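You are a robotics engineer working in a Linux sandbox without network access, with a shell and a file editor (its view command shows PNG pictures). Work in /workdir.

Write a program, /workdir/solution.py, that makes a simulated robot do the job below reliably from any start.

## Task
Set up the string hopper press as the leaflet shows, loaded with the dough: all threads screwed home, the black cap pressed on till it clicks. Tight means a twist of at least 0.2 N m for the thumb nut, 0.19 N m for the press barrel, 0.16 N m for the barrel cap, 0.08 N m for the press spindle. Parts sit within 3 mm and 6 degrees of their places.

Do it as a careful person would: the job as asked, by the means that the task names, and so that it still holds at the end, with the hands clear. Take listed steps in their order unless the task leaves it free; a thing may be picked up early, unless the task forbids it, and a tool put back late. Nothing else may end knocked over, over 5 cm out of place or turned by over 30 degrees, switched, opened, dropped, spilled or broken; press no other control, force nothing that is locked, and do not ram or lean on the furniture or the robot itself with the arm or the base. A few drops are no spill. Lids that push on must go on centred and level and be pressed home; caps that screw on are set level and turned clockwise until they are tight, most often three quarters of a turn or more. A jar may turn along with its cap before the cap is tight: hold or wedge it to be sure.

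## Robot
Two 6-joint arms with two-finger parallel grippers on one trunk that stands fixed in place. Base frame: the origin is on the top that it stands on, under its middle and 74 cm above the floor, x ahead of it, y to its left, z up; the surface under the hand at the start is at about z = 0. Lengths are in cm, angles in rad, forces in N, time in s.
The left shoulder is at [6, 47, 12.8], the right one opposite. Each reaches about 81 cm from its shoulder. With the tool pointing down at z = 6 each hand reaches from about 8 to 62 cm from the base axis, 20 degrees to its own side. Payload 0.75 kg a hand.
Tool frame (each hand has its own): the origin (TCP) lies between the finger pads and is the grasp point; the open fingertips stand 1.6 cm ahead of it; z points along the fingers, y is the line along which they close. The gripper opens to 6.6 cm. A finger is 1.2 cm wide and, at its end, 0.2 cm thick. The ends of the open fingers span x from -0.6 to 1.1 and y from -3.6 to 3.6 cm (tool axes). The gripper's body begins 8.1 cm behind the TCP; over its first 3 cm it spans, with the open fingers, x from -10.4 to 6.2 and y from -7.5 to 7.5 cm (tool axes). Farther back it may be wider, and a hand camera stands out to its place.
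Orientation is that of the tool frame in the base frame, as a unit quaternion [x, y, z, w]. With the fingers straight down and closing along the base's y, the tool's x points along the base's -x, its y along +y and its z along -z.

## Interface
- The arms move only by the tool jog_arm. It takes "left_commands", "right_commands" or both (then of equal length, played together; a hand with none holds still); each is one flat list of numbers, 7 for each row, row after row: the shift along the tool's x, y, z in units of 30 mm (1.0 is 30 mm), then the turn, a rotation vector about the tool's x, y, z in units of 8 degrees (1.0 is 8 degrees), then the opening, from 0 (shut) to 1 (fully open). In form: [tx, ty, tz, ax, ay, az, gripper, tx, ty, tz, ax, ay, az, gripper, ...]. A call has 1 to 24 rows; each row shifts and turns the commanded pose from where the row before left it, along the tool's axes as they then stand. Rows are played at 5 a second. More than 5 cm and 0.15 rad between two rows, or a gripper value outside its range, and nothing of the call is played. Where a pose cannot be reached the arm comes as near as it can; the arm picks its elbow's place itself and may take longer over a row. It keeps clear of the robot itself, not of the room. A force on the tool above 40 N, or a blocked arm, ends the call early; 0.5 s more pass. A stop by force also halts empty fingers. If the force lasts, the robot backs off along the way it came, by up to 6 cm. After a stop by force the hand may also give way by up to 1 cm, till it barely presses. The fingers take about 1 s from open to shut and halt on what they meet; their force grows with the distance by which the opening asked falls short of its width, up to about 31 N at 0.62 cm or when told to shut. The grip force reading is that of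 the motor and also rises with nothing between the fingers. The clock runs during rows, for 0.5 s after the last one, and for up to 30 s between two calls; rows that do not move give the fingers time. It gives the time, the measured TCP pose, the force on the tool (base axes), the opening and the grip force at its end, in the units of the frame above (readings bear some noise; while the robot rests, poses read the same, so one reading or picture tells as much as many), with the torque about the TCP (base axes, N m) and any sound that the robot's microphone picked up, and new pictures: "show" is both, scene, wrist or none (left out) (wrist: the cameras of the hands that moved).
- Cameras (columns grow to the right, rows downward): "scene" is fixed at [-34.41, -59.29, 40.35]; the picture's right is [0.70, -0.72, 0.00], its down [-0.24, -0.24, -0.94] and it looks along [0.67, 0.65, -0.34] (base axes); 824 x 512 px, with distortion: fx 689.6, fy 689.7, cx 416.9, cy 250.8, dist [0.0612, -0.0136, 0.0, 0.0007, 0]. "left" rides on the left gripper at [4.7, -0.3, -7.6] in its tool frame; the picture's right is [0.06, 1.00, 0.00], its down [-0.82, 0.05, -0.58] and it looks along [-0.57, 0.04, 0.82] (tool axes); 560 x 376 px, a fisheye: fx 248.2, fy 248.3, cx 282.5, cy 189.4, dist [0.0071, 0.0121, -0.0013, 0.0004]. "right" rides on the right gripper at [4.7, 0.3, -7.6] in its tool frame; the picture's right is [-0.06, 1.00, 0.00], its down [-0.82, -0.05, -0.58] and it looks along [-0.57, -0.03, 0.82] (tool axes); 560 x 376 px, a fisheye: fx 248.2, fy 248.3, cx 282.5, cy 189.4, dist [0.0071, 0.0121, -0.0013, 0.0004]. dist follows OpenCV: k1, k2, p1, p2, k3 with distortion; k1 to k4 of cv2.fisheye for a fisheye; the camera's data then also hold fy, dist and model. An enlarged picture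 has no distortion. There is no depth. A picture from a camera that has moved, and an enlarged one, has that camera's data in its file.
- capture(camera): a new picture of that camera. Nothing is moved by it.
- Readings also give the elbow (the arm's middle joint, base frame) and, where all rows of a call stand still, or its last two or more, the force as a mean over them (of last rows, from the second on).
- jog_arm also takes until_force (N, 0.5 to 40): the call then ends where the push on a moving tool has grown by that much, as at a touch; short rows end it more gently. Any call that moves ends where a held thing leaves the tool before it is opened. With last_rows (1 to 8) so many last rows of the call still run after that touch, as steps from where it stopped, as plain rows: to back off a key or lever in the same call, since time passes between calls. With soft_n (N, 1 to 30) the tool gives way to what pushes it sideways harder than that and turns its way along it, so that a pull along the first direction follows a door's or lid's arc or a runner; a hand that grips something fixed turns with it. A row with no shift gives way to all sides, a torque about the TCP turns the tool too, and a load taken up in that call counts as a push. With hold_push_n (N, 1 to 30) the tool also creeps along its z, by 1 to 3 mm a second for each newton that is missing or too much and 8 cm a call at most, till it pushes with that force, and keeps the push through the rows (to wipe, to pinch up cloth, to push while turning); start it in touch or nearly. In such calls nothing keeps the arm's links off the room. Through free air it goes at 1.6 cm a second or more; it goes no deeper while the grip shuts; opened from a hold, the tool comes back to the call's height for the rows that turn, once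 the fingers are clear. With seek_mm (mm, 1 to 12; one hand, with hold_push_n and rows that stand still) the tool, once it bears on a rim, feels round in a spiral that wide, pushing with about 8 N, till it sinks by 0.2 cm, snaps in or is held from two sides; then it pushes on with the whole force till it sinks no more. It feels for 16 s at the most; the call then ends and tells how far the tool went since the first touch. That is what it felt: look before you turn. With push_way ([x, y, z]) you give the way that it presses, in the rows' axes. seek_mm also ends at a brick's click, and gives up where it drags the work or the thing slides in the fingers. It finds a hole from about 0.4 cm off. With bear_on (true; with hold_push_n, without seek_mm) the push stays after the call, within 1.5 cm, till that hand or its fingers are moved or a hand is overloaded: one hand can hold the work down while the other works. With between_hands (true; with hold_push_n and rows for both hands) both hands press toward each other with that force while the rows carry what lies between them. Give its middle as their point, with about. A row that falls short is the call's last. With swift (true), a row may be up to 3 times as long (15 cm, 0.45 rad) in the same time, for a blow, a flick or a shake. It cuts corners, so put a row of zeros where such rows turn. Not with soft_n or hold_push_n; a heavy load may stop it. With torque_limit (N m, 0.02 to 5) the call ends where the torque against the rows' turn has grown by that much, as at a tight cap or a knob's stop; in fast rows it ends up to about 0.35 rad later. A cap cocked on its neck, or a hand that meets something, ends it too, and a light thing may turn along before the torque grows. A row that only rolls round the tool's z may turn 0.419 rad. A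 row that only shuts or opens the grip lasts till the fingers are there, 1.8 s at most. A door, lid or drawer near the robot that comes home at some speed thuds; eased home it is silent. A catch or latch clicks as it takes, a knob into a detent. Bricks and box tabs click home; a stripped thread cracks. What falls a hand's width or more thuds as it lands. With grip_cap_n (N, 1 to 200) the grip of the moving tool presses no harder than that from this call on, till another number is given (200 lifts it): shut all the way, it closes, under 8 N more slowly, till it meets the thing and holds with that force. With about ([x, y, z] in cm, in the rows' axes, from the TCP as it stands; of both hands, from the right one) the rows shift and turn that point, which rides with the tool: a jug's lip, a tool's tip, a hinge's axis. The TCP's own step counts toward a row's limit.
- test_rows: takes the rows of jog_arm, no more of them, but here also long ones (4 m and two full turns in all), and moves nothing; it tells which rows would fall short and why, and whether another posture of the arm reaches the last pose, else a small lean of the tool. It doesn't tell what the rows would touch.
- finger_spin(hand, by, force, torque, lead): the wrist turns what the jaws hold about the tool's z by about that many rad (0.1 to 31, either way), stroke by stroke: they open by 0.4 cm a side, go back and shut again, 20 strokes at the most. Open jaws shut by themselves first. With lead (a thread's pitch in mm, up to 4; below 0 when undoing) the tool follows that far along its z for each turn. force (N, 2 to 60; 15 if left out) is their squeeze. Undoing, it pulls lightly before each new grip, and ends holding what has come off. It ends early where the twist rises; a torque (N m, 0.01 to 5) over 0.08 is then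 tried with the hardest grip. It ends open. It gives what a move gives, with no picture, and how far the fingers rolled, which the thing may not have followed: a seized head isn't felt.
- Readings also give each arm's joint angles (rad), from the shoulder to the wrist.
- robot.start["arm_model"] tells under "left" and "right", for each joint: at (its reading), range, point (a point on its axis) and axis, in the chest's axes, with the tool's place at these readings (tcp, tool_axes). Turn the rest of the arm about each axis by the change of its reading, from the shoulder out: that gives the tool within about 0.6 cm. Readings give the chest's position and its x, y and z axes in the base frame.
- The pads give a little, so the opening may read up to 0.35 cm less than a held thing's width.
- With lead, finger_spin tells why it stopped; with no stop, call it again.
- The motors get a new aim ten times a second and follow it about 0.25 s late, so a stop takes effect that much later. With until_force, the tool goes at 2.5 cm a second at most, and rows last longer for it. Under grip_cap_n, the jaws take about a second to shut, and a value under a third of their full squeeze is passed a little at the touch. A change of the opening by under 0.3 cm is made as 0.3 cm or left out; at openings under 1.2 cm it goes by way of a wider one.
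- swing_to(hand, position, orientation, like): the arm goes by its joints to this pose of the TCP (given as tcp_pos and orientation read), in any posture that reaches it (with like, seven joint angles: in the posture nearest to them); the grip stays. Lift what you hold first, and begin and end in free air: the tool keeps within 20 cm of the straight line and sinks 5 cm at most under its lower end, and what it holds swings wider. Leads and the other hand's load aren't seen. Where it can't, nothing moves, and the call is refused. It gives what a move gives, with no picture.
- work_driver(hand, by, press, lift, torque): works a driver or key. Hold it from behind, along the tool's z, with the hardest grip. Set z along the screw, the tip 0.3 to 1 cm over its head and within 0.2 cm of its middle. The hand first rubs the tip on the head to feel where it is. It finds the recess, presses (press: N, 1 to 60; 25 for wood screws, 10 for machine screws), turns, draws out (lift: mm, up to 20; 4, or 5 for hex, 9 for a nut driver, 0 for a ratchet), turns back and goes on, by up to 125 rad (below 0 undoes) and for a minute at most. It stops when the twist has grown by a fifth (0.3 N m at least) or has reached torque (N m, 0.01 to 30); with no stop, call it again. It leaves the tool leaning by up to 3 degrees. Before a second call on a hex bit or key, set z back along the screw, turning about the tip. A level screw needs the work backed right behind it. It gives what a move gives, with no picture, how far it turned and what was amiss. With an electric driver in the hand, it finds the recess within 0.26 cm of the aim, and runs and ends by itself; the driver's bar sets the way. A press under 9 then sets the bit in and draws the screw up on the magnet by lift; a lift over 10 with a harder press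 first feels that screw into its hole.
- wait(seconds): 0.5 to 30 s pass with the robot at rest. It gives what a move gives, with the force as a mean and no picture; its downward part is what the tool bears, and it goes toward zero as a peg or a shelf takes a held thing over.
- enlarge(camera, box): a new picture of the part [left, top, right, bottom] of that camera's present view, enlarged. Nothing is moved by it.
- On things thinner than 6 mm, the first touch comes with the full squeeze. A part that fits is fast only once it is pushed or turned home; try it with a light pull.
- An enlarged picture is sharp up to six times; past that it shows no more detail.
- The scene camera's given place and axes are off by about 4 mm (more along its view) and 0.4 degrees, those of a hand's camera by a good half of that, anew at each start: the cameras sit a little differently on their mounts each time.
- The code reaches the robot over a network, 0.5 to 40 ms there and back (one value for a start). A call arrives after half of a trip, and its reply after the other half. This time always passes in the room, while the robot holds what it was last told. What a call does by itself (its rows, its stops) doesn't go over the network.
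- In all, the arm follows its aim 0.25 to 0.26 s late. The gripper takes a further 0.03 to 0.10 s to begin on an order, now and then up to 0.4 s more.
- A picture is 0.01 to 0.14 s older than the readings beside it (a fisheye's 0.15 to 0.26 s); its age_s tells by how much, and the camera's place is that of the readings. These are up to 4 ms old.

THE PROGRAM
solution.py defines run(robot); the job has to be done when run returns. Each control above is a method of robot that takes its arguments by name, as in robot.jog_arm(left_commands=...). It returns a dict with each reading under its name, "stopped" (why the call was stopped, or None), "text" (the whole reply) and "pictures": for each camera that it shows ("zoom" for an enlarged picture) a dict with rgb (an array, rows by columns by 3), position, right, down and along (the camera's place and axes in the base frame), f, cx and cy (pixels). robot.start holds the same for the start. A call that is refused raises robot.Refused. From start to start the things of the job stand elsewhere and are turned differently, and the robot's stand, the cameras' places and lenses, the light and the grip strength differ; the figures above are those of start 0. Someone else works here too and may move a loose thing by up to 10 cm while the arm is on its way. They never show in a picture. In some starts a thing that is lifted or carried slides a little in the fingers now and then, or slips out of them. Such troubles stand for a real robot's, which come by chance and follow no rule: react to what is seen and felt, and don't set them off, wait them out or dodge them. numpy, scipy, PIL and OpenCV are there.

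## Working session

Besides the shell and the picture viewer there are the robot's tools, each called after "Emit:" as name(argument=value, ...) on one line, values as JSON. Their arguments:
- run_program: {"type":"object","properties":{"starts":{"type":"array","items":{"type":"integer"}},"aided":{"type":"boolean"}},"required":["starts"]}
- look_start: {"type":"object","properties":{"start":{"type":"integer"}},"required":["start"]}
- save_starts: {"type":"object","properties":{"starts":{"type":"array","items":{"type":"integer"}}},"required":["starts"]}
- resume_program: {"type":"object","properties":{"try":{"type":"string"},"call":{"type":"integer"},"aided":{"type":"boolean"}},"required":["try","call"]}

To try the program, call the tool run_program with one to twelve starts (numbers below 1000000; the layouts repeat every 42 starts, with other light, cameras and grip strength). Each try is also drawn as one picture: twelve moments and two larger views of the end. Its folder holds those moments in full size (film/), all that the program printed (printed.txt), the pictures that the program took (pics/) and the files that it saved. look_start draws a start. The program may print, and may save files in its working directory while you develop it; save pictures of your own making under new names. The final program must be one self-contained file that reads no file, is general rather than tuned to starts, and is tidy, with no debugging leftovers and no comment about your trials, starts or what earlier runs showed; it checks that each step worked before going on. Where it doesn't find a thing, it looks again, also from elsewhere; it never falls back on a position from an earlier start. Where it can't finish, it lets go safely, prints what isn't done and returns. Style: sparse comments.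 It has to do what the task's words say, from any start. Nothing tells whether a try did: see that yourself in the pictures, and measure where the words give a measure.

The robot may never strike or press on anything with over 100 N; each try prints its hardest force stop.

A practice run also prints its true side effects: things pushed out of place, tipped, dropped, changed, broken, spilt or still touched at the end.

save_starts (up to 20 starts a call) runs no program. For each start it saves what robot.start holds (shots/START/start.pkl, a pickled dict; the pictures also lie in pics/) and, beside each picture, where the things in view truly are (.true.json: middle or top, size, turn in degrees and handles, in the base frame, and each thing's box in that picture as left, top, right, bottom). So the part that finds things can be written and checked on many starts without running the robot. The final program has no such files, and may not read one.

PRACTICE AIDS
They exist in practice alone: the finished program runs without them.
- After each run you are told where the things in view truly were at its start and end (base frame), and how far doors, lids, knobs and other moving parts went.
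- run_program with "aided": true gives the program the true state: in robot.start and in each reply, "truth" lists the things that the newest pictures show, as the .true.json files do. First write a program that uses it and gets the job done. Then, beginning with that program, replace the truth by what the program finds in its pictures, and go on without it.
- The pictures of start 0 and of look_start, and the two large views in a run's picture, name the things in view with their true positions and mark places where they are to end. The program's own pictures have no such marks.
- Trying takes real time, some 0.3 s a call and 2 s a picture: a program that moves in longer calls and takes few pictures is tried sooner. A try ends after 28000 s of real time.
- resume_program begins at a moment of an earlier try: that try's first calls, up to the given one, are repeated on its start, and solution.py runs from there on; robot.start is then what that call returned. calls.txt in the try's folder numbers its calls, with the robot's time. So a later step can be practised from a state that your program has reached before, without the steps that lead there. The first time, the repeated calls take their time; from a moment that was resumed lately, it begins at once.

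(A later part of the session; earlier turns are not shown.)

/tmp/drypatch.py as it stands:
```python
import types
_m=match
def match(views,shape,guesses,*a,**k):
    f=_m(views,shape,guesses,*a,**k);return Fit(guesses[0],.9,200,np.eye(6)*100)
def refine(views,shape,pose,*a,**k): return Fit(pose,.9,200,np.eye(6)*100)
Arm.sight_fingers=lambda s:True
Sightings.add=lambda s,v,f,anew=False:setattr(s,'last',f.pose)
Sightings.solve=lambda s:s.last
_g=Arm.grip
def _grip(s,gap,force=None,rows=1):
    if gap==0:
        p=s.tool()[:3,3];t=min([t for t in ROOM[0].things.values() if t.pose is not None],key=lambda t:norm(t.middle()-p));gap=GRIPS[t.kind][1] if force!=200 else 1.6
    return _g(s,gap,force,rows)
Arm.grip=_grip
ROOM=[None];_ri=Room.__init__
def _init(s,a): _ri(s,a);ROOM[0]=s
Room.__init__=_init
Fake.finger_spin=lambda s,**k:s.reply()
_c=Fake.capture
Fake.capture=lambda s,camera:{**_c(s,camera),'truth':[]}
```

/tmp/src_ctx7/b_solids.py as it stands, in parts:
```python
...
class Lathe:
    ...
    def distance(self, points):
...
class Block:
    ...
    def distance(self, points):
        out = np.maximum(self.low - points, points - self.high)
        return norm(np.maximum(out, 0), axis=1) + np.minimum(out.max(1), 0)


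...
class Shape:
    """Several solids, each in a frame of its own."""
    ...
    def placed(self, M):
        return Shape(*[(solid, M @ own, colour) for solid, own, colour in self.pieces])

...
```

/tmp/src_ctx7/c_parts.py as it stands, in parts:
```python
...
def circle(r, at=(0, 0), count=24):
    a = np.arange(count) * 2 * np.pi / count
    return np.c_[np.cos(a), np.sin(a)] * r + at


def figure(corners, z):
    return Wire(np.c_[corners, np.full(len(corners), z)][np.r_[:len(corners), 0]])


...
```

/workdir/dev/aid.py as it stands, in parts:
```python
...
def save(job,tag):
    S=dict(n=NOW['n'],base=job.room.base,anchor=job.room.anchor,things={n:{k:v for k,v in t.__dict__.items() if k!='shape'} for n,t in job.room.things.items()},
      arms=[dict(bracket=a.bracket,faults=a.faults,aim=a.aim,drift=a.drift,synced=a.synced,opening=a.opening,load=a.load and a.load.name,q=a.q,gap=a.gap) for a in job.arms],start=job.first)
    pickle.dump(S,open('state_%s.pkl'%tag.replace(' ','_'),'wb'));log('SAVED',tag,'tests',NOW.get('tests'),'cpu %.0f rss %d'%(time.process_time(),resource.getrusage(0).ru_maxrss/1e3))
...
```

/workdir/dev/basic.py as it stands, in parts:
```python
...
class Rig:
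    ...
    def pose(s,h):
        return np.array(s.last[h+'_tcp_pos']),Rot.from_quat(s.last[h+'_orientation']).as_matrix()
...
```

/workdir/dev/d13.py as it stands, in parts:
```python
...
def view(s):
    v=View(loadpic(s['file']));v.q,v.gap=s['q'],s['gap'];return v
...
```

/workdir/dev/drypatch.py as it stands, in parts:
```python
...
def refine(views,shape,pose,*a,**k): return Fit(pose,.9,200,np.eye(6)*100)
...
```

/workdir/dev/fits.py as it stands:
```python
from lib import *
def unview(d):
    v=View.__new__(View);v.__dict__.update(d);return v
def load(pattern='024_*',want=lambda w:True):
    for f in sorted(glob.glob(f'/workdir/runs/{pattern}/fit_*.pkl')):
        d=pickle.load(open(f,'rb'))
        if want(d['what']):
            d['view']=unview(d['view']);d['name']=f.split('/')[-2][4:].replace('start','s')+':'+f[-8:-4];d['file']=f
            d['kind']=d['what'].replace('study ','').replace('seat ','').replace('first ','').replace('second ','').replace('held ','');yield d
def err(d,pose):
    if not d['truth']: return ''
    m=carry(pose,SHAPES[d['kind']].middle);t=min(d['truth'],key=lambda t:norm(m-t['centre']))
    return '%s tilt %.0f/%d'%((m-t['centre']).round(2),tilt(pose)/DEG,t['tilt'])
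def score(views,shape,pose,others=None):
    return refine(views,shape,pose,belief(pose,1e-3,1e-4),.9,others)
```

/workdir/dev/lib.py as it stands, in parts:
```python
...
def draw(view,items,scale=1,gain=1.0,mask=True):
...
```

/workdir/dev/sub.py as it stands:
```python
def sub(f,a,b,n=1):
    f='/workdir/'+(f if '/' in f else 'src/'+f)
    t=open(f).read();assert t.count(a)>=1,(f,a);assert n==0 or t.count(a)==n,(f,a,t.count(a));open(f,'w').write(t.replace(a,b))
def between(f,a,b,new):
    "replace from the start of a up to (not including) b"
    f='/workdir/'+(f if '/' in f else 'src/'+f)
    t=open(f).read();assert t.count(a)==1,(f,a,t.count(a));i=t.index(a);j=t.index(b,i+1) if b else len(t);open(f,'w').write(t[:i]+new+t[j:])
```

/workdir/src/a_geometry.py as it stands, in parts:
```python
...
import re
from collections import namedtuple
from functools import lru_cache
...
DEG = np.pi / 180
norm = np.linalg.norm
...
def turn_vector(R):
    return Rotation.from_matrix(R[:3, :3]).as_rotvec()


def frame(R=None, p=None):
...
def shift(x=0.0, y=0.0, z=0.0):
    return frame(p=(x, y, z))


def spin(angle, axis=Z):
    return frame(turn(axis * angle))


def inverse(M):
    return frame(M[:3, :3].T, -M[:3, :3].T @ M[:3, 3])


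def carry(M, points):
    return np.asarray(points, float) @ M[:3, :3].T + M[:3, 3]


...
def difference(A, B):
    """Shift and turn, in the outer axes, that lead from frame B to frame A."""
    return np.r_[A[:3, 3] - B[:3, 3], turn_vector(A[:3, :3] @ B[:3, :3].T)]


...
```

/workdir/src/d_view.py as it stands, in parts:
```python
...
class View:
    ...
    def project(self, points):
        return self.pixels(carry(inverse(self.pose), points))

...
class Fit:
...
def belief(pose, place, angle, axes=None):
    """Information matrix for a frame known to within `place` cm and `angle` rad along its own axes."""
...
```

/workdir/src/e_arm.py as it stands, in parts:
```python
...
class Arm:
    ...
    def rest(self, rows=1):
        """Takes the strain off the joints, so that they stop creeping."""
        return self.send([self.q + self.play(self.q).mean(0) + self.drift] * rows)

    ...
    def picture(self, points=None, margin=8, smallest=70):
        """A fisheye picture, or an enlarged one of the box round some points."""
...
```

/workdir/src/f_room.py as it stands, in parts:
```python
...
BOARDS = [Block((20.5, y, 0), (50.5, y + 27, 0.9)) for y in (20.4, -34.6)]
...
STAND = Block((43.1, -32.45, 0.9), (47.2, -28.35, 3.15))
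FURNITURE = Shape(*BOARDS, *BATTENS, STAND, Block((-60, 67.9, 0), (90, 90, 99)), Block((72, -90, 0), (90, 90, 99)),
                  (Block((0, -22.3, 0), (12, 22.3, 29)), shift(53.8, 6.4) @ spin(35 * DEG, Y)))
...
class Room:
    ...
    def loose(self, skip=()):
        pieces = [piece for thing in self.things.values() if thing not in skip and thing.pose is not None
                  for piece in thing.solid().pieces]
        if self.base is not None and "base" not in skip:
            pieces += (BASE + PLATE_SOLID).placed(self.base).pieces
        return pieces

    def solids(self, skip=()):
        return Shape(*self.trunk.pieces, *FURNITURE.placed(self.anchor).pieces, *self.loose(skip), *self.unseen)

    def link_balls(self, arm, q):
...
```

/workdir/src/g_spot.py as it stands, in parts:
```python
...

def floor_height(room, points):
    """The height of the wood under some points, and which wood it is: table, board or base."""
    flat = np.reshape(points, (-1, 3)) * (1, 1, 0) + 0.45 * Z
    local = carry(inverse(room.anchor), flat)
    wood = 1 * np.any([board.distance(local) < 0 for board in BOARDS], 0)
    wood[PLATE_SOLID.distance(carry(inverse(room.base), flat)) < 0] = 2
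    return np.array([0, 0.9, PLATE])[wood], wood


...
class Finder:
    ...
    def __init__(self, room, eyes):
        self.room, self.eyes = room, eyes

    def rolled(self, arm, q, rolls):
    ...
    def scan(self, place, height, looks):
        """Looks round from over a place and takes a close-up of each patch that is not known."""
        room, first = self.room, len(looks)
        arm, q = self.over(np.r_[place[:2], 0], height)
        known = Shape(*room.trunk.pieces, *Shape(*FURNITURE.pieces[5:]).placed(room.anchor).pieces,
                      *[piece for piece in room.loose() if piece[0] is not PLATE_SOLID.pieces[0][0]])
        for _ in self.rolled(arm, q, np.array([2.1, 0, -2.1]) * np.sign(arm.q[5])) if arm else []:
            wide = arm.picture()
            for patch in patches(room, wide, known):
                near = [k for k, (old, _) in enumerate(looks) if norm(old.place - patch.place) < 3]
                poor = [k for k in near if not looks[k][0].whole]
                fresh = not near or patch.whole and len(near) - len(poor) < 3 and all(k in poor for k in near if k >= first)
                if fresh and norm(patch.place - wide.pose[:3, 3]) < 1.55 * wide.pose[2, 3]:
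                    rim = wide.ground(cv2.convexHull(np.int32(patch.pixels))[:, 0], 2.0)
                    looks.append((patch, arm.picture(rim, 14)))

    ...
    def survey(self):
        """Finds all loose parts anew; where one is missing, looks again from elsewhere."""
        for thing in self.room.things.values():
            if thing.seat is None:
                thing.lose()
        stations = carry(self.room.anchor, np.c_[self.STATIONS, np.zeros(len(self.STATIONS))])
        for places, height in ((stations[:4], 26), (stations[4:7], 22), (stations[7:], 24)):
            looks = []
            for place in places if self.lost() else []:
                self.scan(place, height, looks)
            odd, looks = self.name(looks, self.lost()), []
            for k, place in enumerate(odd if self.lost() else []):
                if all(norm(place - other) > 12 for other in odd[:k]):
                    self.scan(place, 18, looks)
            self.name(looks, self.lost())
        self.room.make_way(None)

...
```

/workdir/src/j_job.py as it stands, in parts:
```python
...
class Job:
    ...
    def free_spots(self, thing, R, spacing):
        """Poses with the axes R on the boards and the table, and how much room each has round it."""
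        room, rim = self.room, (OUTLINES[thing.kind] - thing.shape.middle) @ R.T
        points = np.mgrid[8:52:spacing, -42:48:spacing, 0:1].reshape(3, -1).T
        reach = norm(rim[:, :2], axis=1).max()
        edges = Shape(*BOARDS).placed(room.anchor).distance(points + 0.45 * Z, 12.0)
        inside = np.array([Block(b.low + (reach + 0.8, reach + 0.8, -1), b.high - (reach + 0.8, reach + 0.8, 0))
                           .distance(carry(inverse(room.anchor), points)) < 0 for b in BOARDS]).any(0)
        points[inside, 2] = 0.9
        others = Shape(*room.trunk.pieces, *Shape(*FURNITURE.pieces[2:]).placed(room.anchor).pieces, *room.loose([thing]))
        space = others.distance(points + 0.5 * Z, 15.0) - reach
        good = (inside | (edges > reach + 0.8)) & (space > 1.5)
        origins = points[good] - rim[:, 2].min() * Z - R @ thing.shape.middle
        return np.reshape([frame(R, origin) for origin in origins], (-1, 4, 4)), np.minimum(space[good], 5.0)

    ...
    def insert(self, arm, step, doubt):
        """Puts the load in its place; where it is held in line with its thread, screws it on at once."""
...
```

View /tmp/m.png

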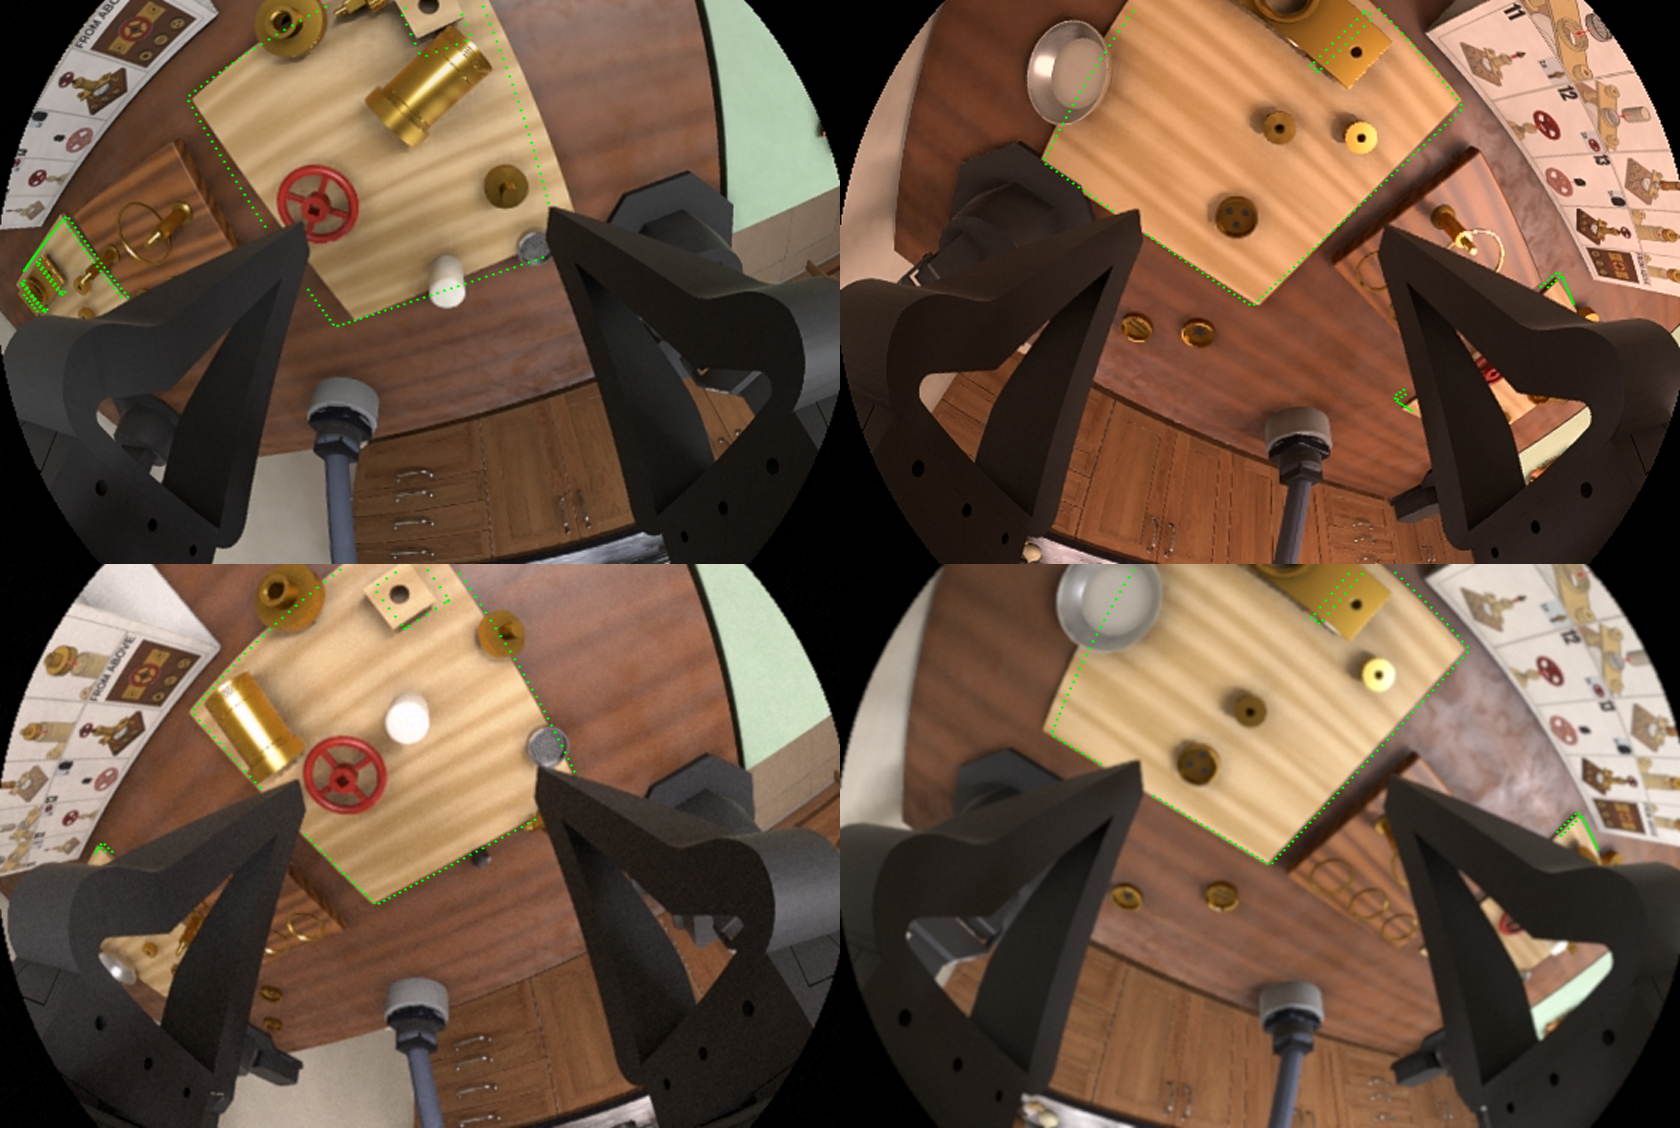

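```bash
cd /workdir && cat > /tmp/t4.py <<'E'
import sys;sys.path.insert(0,'/workdir/dev')
from fits import *
ims=[]
for run in sys.argv[1:]:
    L=pickle.load(open(sorted(glob.glob(f'/workdir/runs/{run}/looks*.pkl'))[0],'rb'))
    W=[unview(w) for w in L['wides'].values()];A=L['anchor']
    print(run,len(W),[t['centre'] for t in L['truth']['bridge']])
    for k,b in enumerate(BOARDS):
        c=(b.low+b.high)/2*(1,1,0);sh=Shape(Block(b.low-c,b.high-c),colour='white');g=A@frame(p=c)
        V=[v for v in W if v.arm==('left','right')[k]];t=time.time()
        f=refine(V,sh,g,belief(g,(1.5,1.5,.3),(.01,.01,.05)),14.,finest=1.5)
        print('  board',k,'%.2f n%d'%(f.score,f.count),f.pose[:3,3].round(2),(turn_vector(f.pose)/DEG).round(1),'was',g[:2,3].round(1),'%.1fs'%(time.time()-t))
        if k:
            c2=(STAND.low+STAND.high)/2*(1,1,0);s2=Shape(Block(STAND.low-c2,STAND.high-c2),figure(circle(.75),3.15));g2=f.pose@frame(p=c2-c)
            f2=refine(V,s2,g2,belief(g2,(1.,1.,.3),(.01,.01,.05)),8.,finest=1.2);print('  stand %.2f n%d'%(f2.score,f2.count),difference(f2.pose,g2).round(2))
        v=min(V,key=lambda v:norm(v.project(g[:3,3])-(280,130)))
        ims.append(draw(v,[(sh,f.pose)]+[(s2,f2.pose)]*k if k else [(sh,f.pose)],1.2,mask=False))
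Image.fromarray(np.vstack([np.hstack(ims[i:i+2]) for i in range(0,6,2)])).save('/tmp/m.png')
E
python /tmp/t4.py 024_start15 024_start0 024_start1 024_start5 024_start9 024_start11
```

```text
024_start15 11 [[41.0, 37.5, 2.6]]
  board 0 0.66 n587 [30.88 33.48 -0.06] [ 0.2  0.2 -0.9] was [30.9 33.5] 0.1s
  board 1 0.71 n689 [ 28.68 -22.97  -0.15] [-0.1 -0.1  1.7] was [ 28.  -21.4] 0.1s
  stand 0.56 n198 [ 0.24  0.55  0.24  0.   -0.    0.01]
024_start0 12 [[46.0, 37.5, 2.6]]
  board 0 0.62 n615 [36.32 33.01 -0.16] [ 0.4  0.5 -1.1] was [36.4 32.9] 0.1s
  board 1 0.69 n698 [ 35.49 -22.02   0.09] [ 0.1 -0.2 -1.1] was [ 35.2 -22.1] 0.1s
  stand 0.53 n174 [ 0.19  0.6   0.1  -0.    0.   -0.  ]
024_start1 11 [[46.0, 27.5, 2.6]]
  board 0 0.69 n565 [35.1  23.83  0.08] [ 0.1 -0.4  1.6] was [35.  23.8] 0.1s
  board 1 0.58 n649 [ 36.18 -31.19  -0.15] [-0.1  0.3  1.6] was [ 36.6 -31.2] 0.1s
  stand 0.54 n171 [ 0.    0.43  0.18 -0.    0.   -0.  ]
024_start5 9 [[46.0, 27.5, 2.6]]
  board 0 0.63 n626 [35.68 23.67  0.3 ] [ 0.5 -0.1  0.3] was [35.5 23.4] 0.1s
  board 1 0.62 n329 [ 35.57 -31.64   0.03] [-0.   0.1  0.2] was [ 35.6 -31.6] 0.1s
  stand 0.59 n92 [ 0.19  0.49 -0.   -0.   -0.    0.01]
024_start9 11 [[46.0, 37.5, 2.6]]
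  board 0 0.66 n583 [35.22 33.09 -0.08] [ 0.4  0.2 -0.6] was [35.3 33. ] 0.1s
  board 1 0.77 n689 [ 34.74 -21.97  -0.01] [-0.2 -0.  -0.8] was [ 34.6 -22. ] 0.1s
  stand 0.52 n186 [ 0.15  0.55  0.23  0.   -0.    0.01]
024_start11 10 [[46.0, 37.5, 2.6]]
  board 0 0.60 n527 [35.73 33.63  0.36] [ 0.5  0.4 -0.3] was [35.6 33.5] 0.1s
  board 1 0.78 n618 [ 35.54 -21.47  -0.  ] [-0.  -0.  -0.2] was [ 35.4 -21.5] 0.1s
  stand 0.61 n183 [ 0.24  0.45  0.03  0.    0.   -0.  ]
```

View /tmp/m.png

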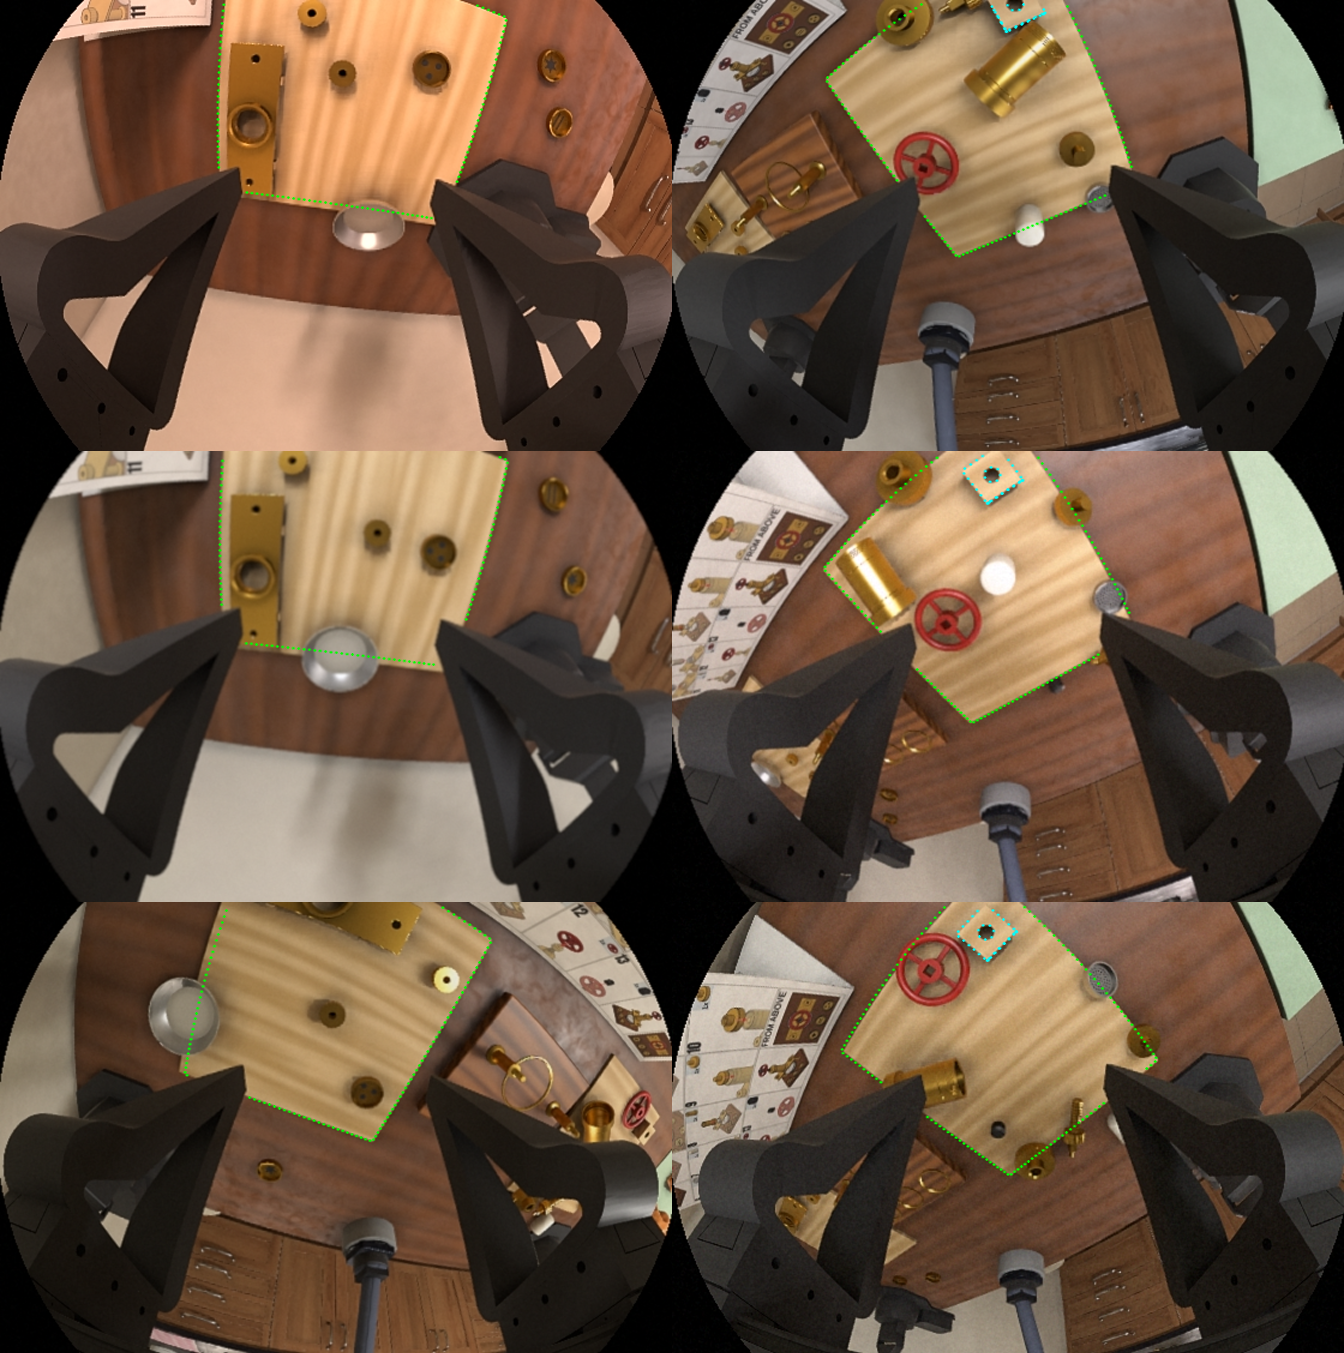

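```bash
cd /workdir && cat > /tmp/t4.py <<'E'
import sys;sys.path.insert(0,'/workdir/dev')
from fits import *
ims=[]
for run in sys.argv[1:]:
    L=pickle.load(open(sorted(glob.glob(f'/workdir/runs/{run}/looks*.pkl'))[0],'rb'))
    W=[unview(w) for w in L['wides'].values()];A=L['anchor']
    for k,b in enumerate(BOARDS):
        c=(b.low+b.high)/2*(1,1,0);g=A@frame(p=c);V=[v for v in W if v.arm==('left','right')[k]];out=[]
        for w in (26.5,27,27.5,28,28.5,29):
            for l in (29.5,30,30.5):
                sh=Shape(Block((-l/2,-w/2,0),(l/2,w/2,.9)),colour='white')
                f=refine(V,sh,g,belief(g,(1.5,1.5,.1),(.005,.005,.05)),14.,finest=1.5);out.append((round(f.score,2),l,w,f.pose[:3,3].round(1),round(turn_vector(f.pose)[2]/DEG,1)))
        print(run,k,sorted(out,key=lambda o:-o[0])[:2])
E
python /tmp/t4.py 024_start15 024_start0 024_start1 024_start5 024_start9 024_start11
```

```text
024_start15 0 [(0.77, 30, 28, array([30.9, 34. , -0.1]), np.float64(-0.9)), (0.71, 29.5, 28, array([30.8, 34. ,  0. ]), np.float64(-1.1))]
024_start15 1 [(0.7, 30, 27, array([ 28.7, -23. ,  -0.1]), np.float64(1.7)), (0.67, 30, 26.5, array([ 28.7, -23. ,   0.1]), np.float64(1.5))]
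024_start0 0 [(0.72, 30, 28, array([36.3, 33.5, -0.1]), np.float64(-1.1)), (0.69, 29.5, 28, array([36.2, 33.5, -0. ]), np.float64(-1.1))]
024_start0 1 [(0.68, 30, 27, array([ 35.5, -22. ,   0. ]), np.float64(-1.1)), (0.66, 30, 26.5, array([ 35.5, -22. ,   0.2]), np.float64(-1.3))]
024_start1 0 [(0.82, 30, 28, array([35.1, 24.3,  0. ]), np.float64(1.5)), (0.74, 30, 27.5, array([35.1, 24.2,  0.1]), np.float64(1.8))]
024_start1 1 [(0.6, 29.5, 27, array([ 36.1, -31.2,   0. ]), np.float64(1.6)), (0.58, 29.5, 26.5, array([ 36.1, -31.2,   0.1]), np.float64(1.2))]
024_start5 0 [(0.78, 30, 28, array([35.7, 24. , -0. ]), np.float64(0.0)), (0.74, 30, 27.5, array([35.7, 23.9,  0.1]), np.float64(0.2))]
024_start5 1 [(0.62, 30, 27, array([ 35.6, -31.6,   0. ]), np.float64(0.2)), (0.53, 29.5, 27, array([ 35.5, -31.6,   0.1]), np.float64(0.1))]
024_start9 0 [(0.77, 30, 28, array([35.2, 33.6, -0.1]), np.float64(-0.7)), (0.7, 30, 28.5, array([35.2, 33.7, -0.2]), np.float64(-0.8))]
024_start9 1 [(0.77, 30, 27, array([ 34.7, -22. ,  -0. ]), np.float64(-0.8)), (0.72, 30, 26.5, array([ 34.7, -22.1,   0.1]), np.float64(-0.9))]
024_start11 0 [(0.74, 30, 28, array([35.8, 34. ,  0. ]), np.float64(-0.2)), (0.69, 29.5, 28, array([35.6, 34. ,  0.1]), np.float64(-0.1))]
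024_start11 1 [(0.78, 30, 27, array([ 35.5, -21.5,  -0. ]), np.float64(-0.2)), (0.68, 30, 26.5, array([ 35.5, -21.5,   0.1]), np.float64(-0.4))]
```

```bash
cd /workdir && grep -n "BOARDS\|FURNITURE\|STAND\|BATTENS\|anchor" src/*.py dev/aid.py dev/drypatch.py dev/looks.py | grep -v "^src/d_view" | cut -c1-190
```

```text
src/f_room.py:35:BOARDS = [Block((20.5, y, 0), (50.5, y + 27, 0.9)) for y in (20.4, -34.6)]
src/f_room.py:36:BATTENS = [Block((42.7, y - 0.4, 0.9), (49.3, y + 0.4, 1.9)) for y in (32.5, 42.5)]
src/f_room.py:37:STAND = Block((43.1, -32.45, 0.9), (47.2, -28.35, 3.15))
src/f_room.py:38:FURNITURE = Shape(*BOARDS, *BATTENS, STAND, Block((-60, 67.9, 0), (90, 90, 99)), Block((72, -90, 0), (90, 90, 99)),
src/f_room.py:73:        self.arms, self.things, self.anchor, self.base = arms, {}, shift(-5, -10), None
src/f_room.py:97:        return Shape(*self.trunk.pieces, *FURNITURE.placed(self.anchor).pieces, *self.loose(skip), *self.unseen)
src/g_spot.py:20:            + (b.high + b.low)[:2] / 2 for b in BOARDS]
src/g_spot.py:29:    anchor, boards = best[1], Shape(*BOARDS, colour="white")
src/g_spot.py:30:    return refine(views, boards, anchor, belief(anchor, (1, 1, 0.01), (1e-4, 1e-4, 0.03)), 6.0, finest=1.5).pose
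src/g_spot.py:36:    local = carry(inverse(room.anchor), flat)
src/g_spot.py:37:    wood = 1 * np.any([board.distance(local) < 0 for board in BOARDS], 0)
src/g_spot.py:49:    sought &= WORK_AREA.distance(carry(inverse(room.anchor), ground)) < 0
src/g_spot.py:244:        known = Shape(*room.trunk.pieces, *Shape(*FURNITURE.pieces[5:]).placed(room.anchor).pieces,
src/g_spot.py:275:        stations = carry(self.room.anchor, np.c_[self.STATIONS, np.zeros(len(self.STATIONS))])
src/i_base.py:41:    outlines = [circle(5.6), carry(room.anchor, [(54, -16, 0), (54, 29, 0), (70, 29, 0), (70, -16, 0)])]
src/i_base.py:42:    outlines += [carry(room.anchor, Shape(board).corners) for board in BOARDS]
src/j_job.py:73:        room.anchor = find_boards([view.arm.masked(view, view.q, view.gap) for view in views])
src/j_job.py:83:        edges = Shape(*BOARDS).placed(room.anchor).distance(points + 0.45 * Z, 12.0)
src/j_job.py:85:                           .distance(carry(inverse(room.anchor), points)) < 0 for b in BOARDS]).any(0)
src/j_job.py:87:        others = Shape(*room.trunk.pieces, *Shape(*FURNITURE.pieces[2:]).placed(room.anchor).pieces, *room.loose([thing]))
dev/aid.py:40:            pickle.dump(dict(anchor=room.anchor,base=room.base,truth=TRUTH,lost=[t.kind for t in NOW['job'].finder.lost()]+[k for k,_,_ in a[0]],wides=W,
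dev/aid.py:61:    S=dict(n=NOW['n'],base=job.room.base,anchor=job.room.anchor,things={n:{k:v for k,v in t.__dict__.items() if k!='shape'} for n,t in job.room.things.items()},
dev/aid.py:66:    job=Job(Proxy(robot,S['start']));job.first=S['start'];room=job.room;room.base,room.anchor,room.unseen=S['base'],S['anchor'],[];NOW['n']=S['n']
dev/aid.py:82:            log('anchor',job.room.anchor[:2,3],'yaw %.1f'%(job.room.anchor[1,0]/DEG),'bridge',[t['centre'] for t in TRUTH.get('bridge',[])],'lost',[t.name for t in job.finder.l
dev/drypatch.py:23:        if t.pose is None: t.pose=s.room.anchor@shift(30+5*('second' in t.name),30,.9);log('invented',t.name)
dev/drypatch.py:24:    for p in carry(s.room.anchor,np.c_[s.STATIONS,np.zeros(len(s.STATIONS))])[:4]:
dev/looks.py:8:    D=pickle.load(open(path,'rb'));room=Room([A(1),A(-1)]);room.anchor,room.base=D['anchor'],D['base']
```

```bash
cd /workdir && python - <<'E'
import sys;sys.path.insert(0,'dev')
from sub import *
between('f_room.py','BOARDS = [','POLE = ','''BOARDS = [Block((20.5, 20, 0), (50.5, 48, 0.9)), Block((20.5, -35, 0), (50.5, -8, 0.9))]
RESTS = [Shape(*[Block((42.7, y - 0.4, 0.9), (49.3, y + 0.4, 1.9)) for y in (32.1, 42.1)]),
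         Shape(Block((43.3, -32.35, 0.9), (47.4, -28.25, 3.3)))]
WALLS = Shape(Block((-60, 67.9, 0), (90, 90, 99)), Block((72, -90, 0), (90, 90, 99)),
              (Block((0, -22.3, 0), (12, 22.3, 29)), shift(53.8, 6.4) @ spin(35 * DEG, Y)))
''')
sub('f_room.py','''        self.arms, self.things, self.anchor, self.base = arms, {}, shift(-5, -10), None
''','''        self.arms, self.things, self.anchor, self.base = arms, {}, shift(-5, -10), None
        self.boards = [self.anchor] * 2
''')
sub('f_room.py','''    def solids(self, skip=()):
        return Shape(*self.trunk.pieces, *FURNITURE.placed(self.anchor).pieces, *self.loose(skip), *self.unseen)
''','''    def fixed(self):
        return self.trunk.pieces + WALLS.placed(self.anchor).pieces

    def rests(self):
        return [piece for rest, M in zip(RESTS, self.boards) for piece in rest.placed(M).pieces]

    def solids(self, skip=()):
        return Shape(*self.fixed(), *zip(BOARDS, self.boards), *self.rests(), *self.loose(skip), *self.unseen)
''')
sub('g_spot.py','''    local = carry(inverse(room.anchor), flat)
    wood = 1 * np.any([board.distance(local) < 0 for board in BOARDS], 0)
''','''    wood = 1 * (Shape(*zip(BOARDS, room.boards)).distance(flat) < 0)
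''')
sub('g_spot.py','''def floor_height(''','''def fit_boards(room, views):
    """Measures each board by itself, in the views of the arm on its side."""
    for k, (arm, board) in enumerate(zip(room.arms, BOARDS)):
        middle = frame(p=(board.low + board.high) / 2)
        shape, guess = Shape((board, inverse(middle)), colour="white"), room.boards[k] @ middle
        prior = belief(guess, (1.5, 1.5, 0.05), (0.002, 0.002, 0.05))
        fit = max((refine([view for view in views if view.arm is arm], shape, guess, prior, slack, finest=1.5)
                   for slack in (7.0, 14.0, 24.0)), key=Fit.merit)
        note("board", arm, fit, guess)
        if fit.score > 0.45 and fit.count > 200:
            room.boards[k] = fit.pose @ inverse(middle)


def floor_height(''')
sub('g_spot.py','''        known = Shape(*room.trunk.pieces, *Shape(*FURNITURE.pieces[5:]).placed(room.anchor).pieces,
                      *[piece''','''        known = Shape(*room.fixed(), *[piece''')
sub('g_spot.py','''            wide = arm.picture()
''','''            wide = arm.picture()
            self.views.append(wide)
''')
sub('g_spot.py','''        self.room, self.eyes = room, eyes
''','''        self.room, self.eyes, self.views = room, eyes, deque(maxlen=12)
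''')
sub('a_geometry.py','from collections import namedtuple','from collections import deque, namedtuple')
sub('g_spot.py','''                self.scan(place, height, looks)
            odd,''','''                self.scan(place, height, looks)
            if height == 26:
                fit_boards(self.room, self.views)
            odd,''')
sub('i_base.py','[carry(room.anchor, Shape(board).corners) for board in BOARDS]','[Shape(piece).corners for piece in zip(BOARDS, room.boards)]'.replace('Shape(piece).corners for piece in','carry(M, Shape(board).corners) for board, M in'))
sub('j_job.py','''for view in views])
''','''for view in views])
        room.boards = [room.anchor] * 2
''')
between('j_job.py','        edges = Shape(*BOARDS)','        points[inside, 2]','''        edges = Shape(*zip(BOARDS, room.boards)).distance(points + 0.45 * Z, 12.0)
        inset = np.array([reach + 0.8, reach + 0.8, -1])
        inside = Shape(*[(Block(b.low + inset, b.high - inset), M) for b, M in zip(BOARDS, room.boards)]).distance(points) < 0
''')
sub('j_job.py','''Shape(*room.trunk.pieces, *Shape(*FURNITURE.pieces[2:]).placed(room.anchor).pieces, *room.loose([thing]))''','''Shape(*room.fixed(), *room.rests(), *room.loose([thing]))''')
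sub('dev/aid.py',"dict(anchor=room.anchor,","dict(anchor=room.anchor,boards=room.boards,")
sub('dev/aid.py',"anchor=job.room.anchor,","anchor=job.room.anchor,boards=job.room.boards,")
sub('dev/aid.py',"S['anchor'],[];","S['anchor'],[];room.boards=S.get('boards',[S['anchor']]*2);")
sub('dev/looks.py',"D['anchor'],D['base']","D['anchor'],D['base'];room.boards=D.get('boards',[D['anchor']]*2)")
E
cat > /tmp/t5.py <<'E'
import sys;sys.path.insert(0,'/workdir/dev')
from fits import *
ims=[]
def note(w,a,f,g): print(w,a,'%.2f'%f.score,f.count,f.pose[:3,3].round(1))
import lib;lib.note=note
class R: pass
for run in sys.argv[1:]:
    L=pickle.load(open(sorted(glob.glob(f'/workdir/runs/{run}/looks*.pkl'))[0],'rb'))
    W=[unview(w) for w in L['wides'].values()];room=R();room.arms=['left','right'];room.boards=[L['anchor']]*2
    for v in W: v.arm=room.arms[v.arm=='right']
    fit_boards(room,W)
    for k in (0,1):
        tgt=carry(room.boards[k],RESTS[k].middle)
        v=min([v for v in W if v.arm==room.arms[k]],key=lambda v:norm(v.project(tgt)-(280,130)));u=v.project(tgt).astype(int)*3
        im=draw(v,[(RESTS[k],room.boards[k]),(Shape(BOARDS[k]),room.boards[k])],3,mask=False);im=np.pad(im,((250,250),(250,250),(0,0)))
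        ims.append(im[u[1]:u[1]+500,u[0]:u[0]+500])
Image.fromarray(np.vstack([np.hstack(ims[i::2]) for i in range(2)])).save('/tmp/m.png')
E
python /tmp/t5.py 024_start15 024_start0 024_start1
```

```text
board left 0.77 591 [30.9 34.   0.4]
board right 0.69 692 [ 28.7 -23.    0.4]
board left 0.70 625 [36.3 33.5  0.4]
board right 0.68 698 [ 35.5 -22.    0.5]
board left 0.81 570 [35.1 24.3  0.5]
board right 0.56 649 [ 36.2 -31.2   0.4]
```

View /tmp/m.png

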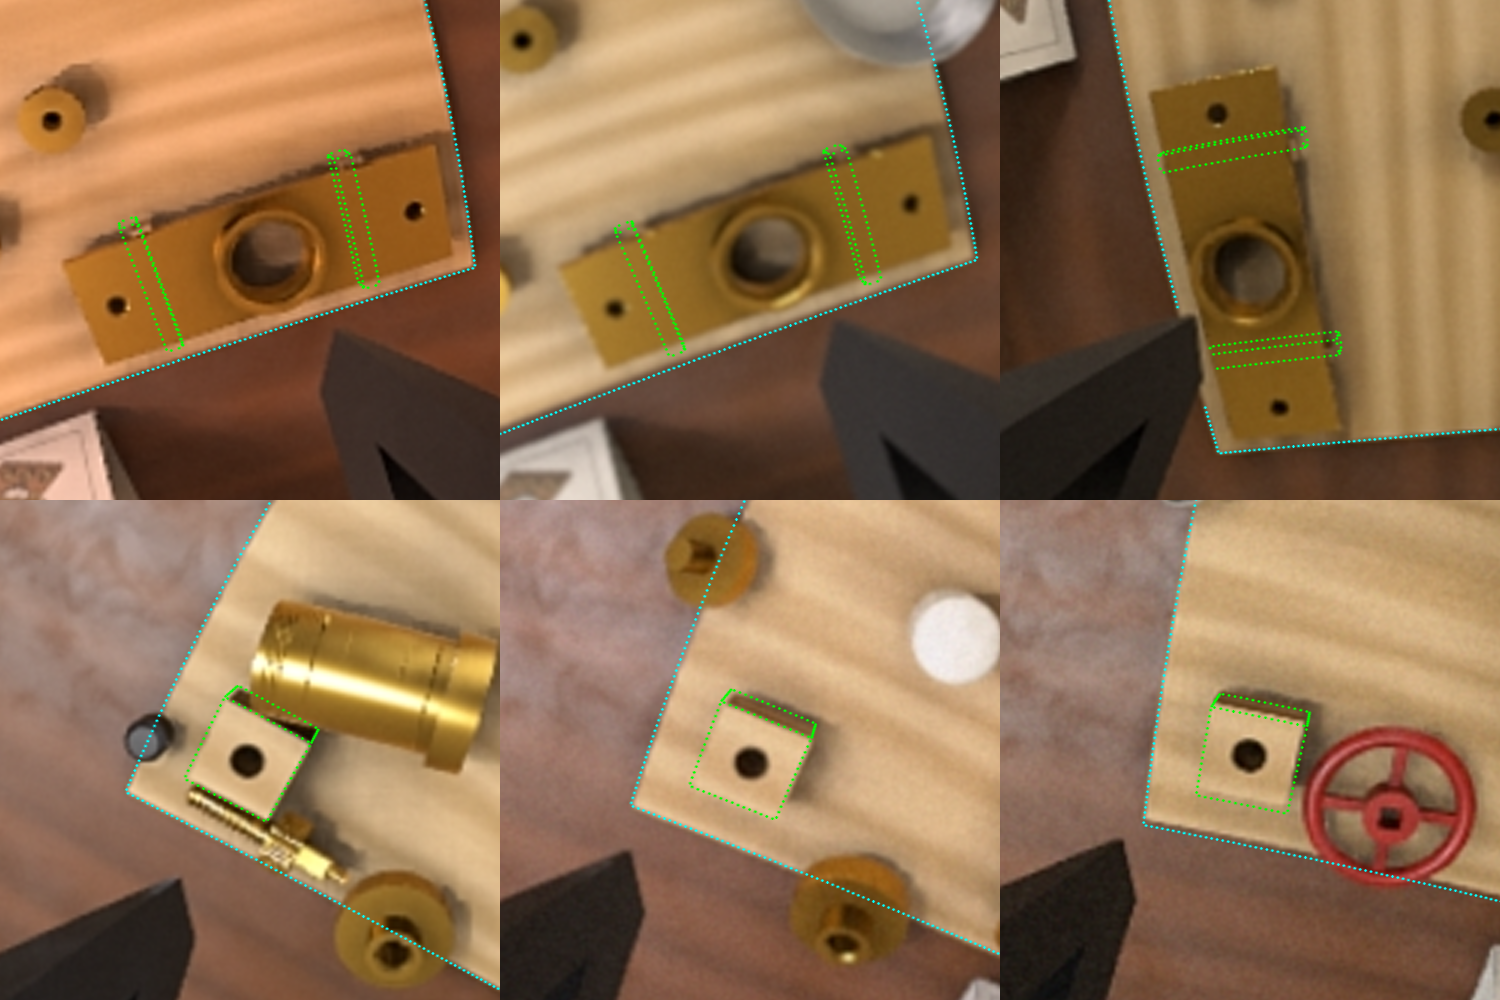

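```bash
cd /workdir && ls && wc -l src/*.py && cat dev/cfg.py && ls runs | tail -5
```

```text
__pycache__
build.py
dev
log.txt
pics
runs
sent.txt
settle.txt
shots
solution.py
src
start0
tools_list.py
   103 src/a_geometry.py
   192 src/b_solids.py
    69 src/c_parts.py
   250 src/d_view.py
   361 src/e_arm.py
   245 src/f_room.py
   157 src/g_sight.py
   343 src/g_spot.py
   288 src/h_hands.py
   146 src/i_base.py
   325 src/j_job.py
  2479 total
UNTIL=None
024_start9
025_start0
025_start1
025_start2
026_start15
```

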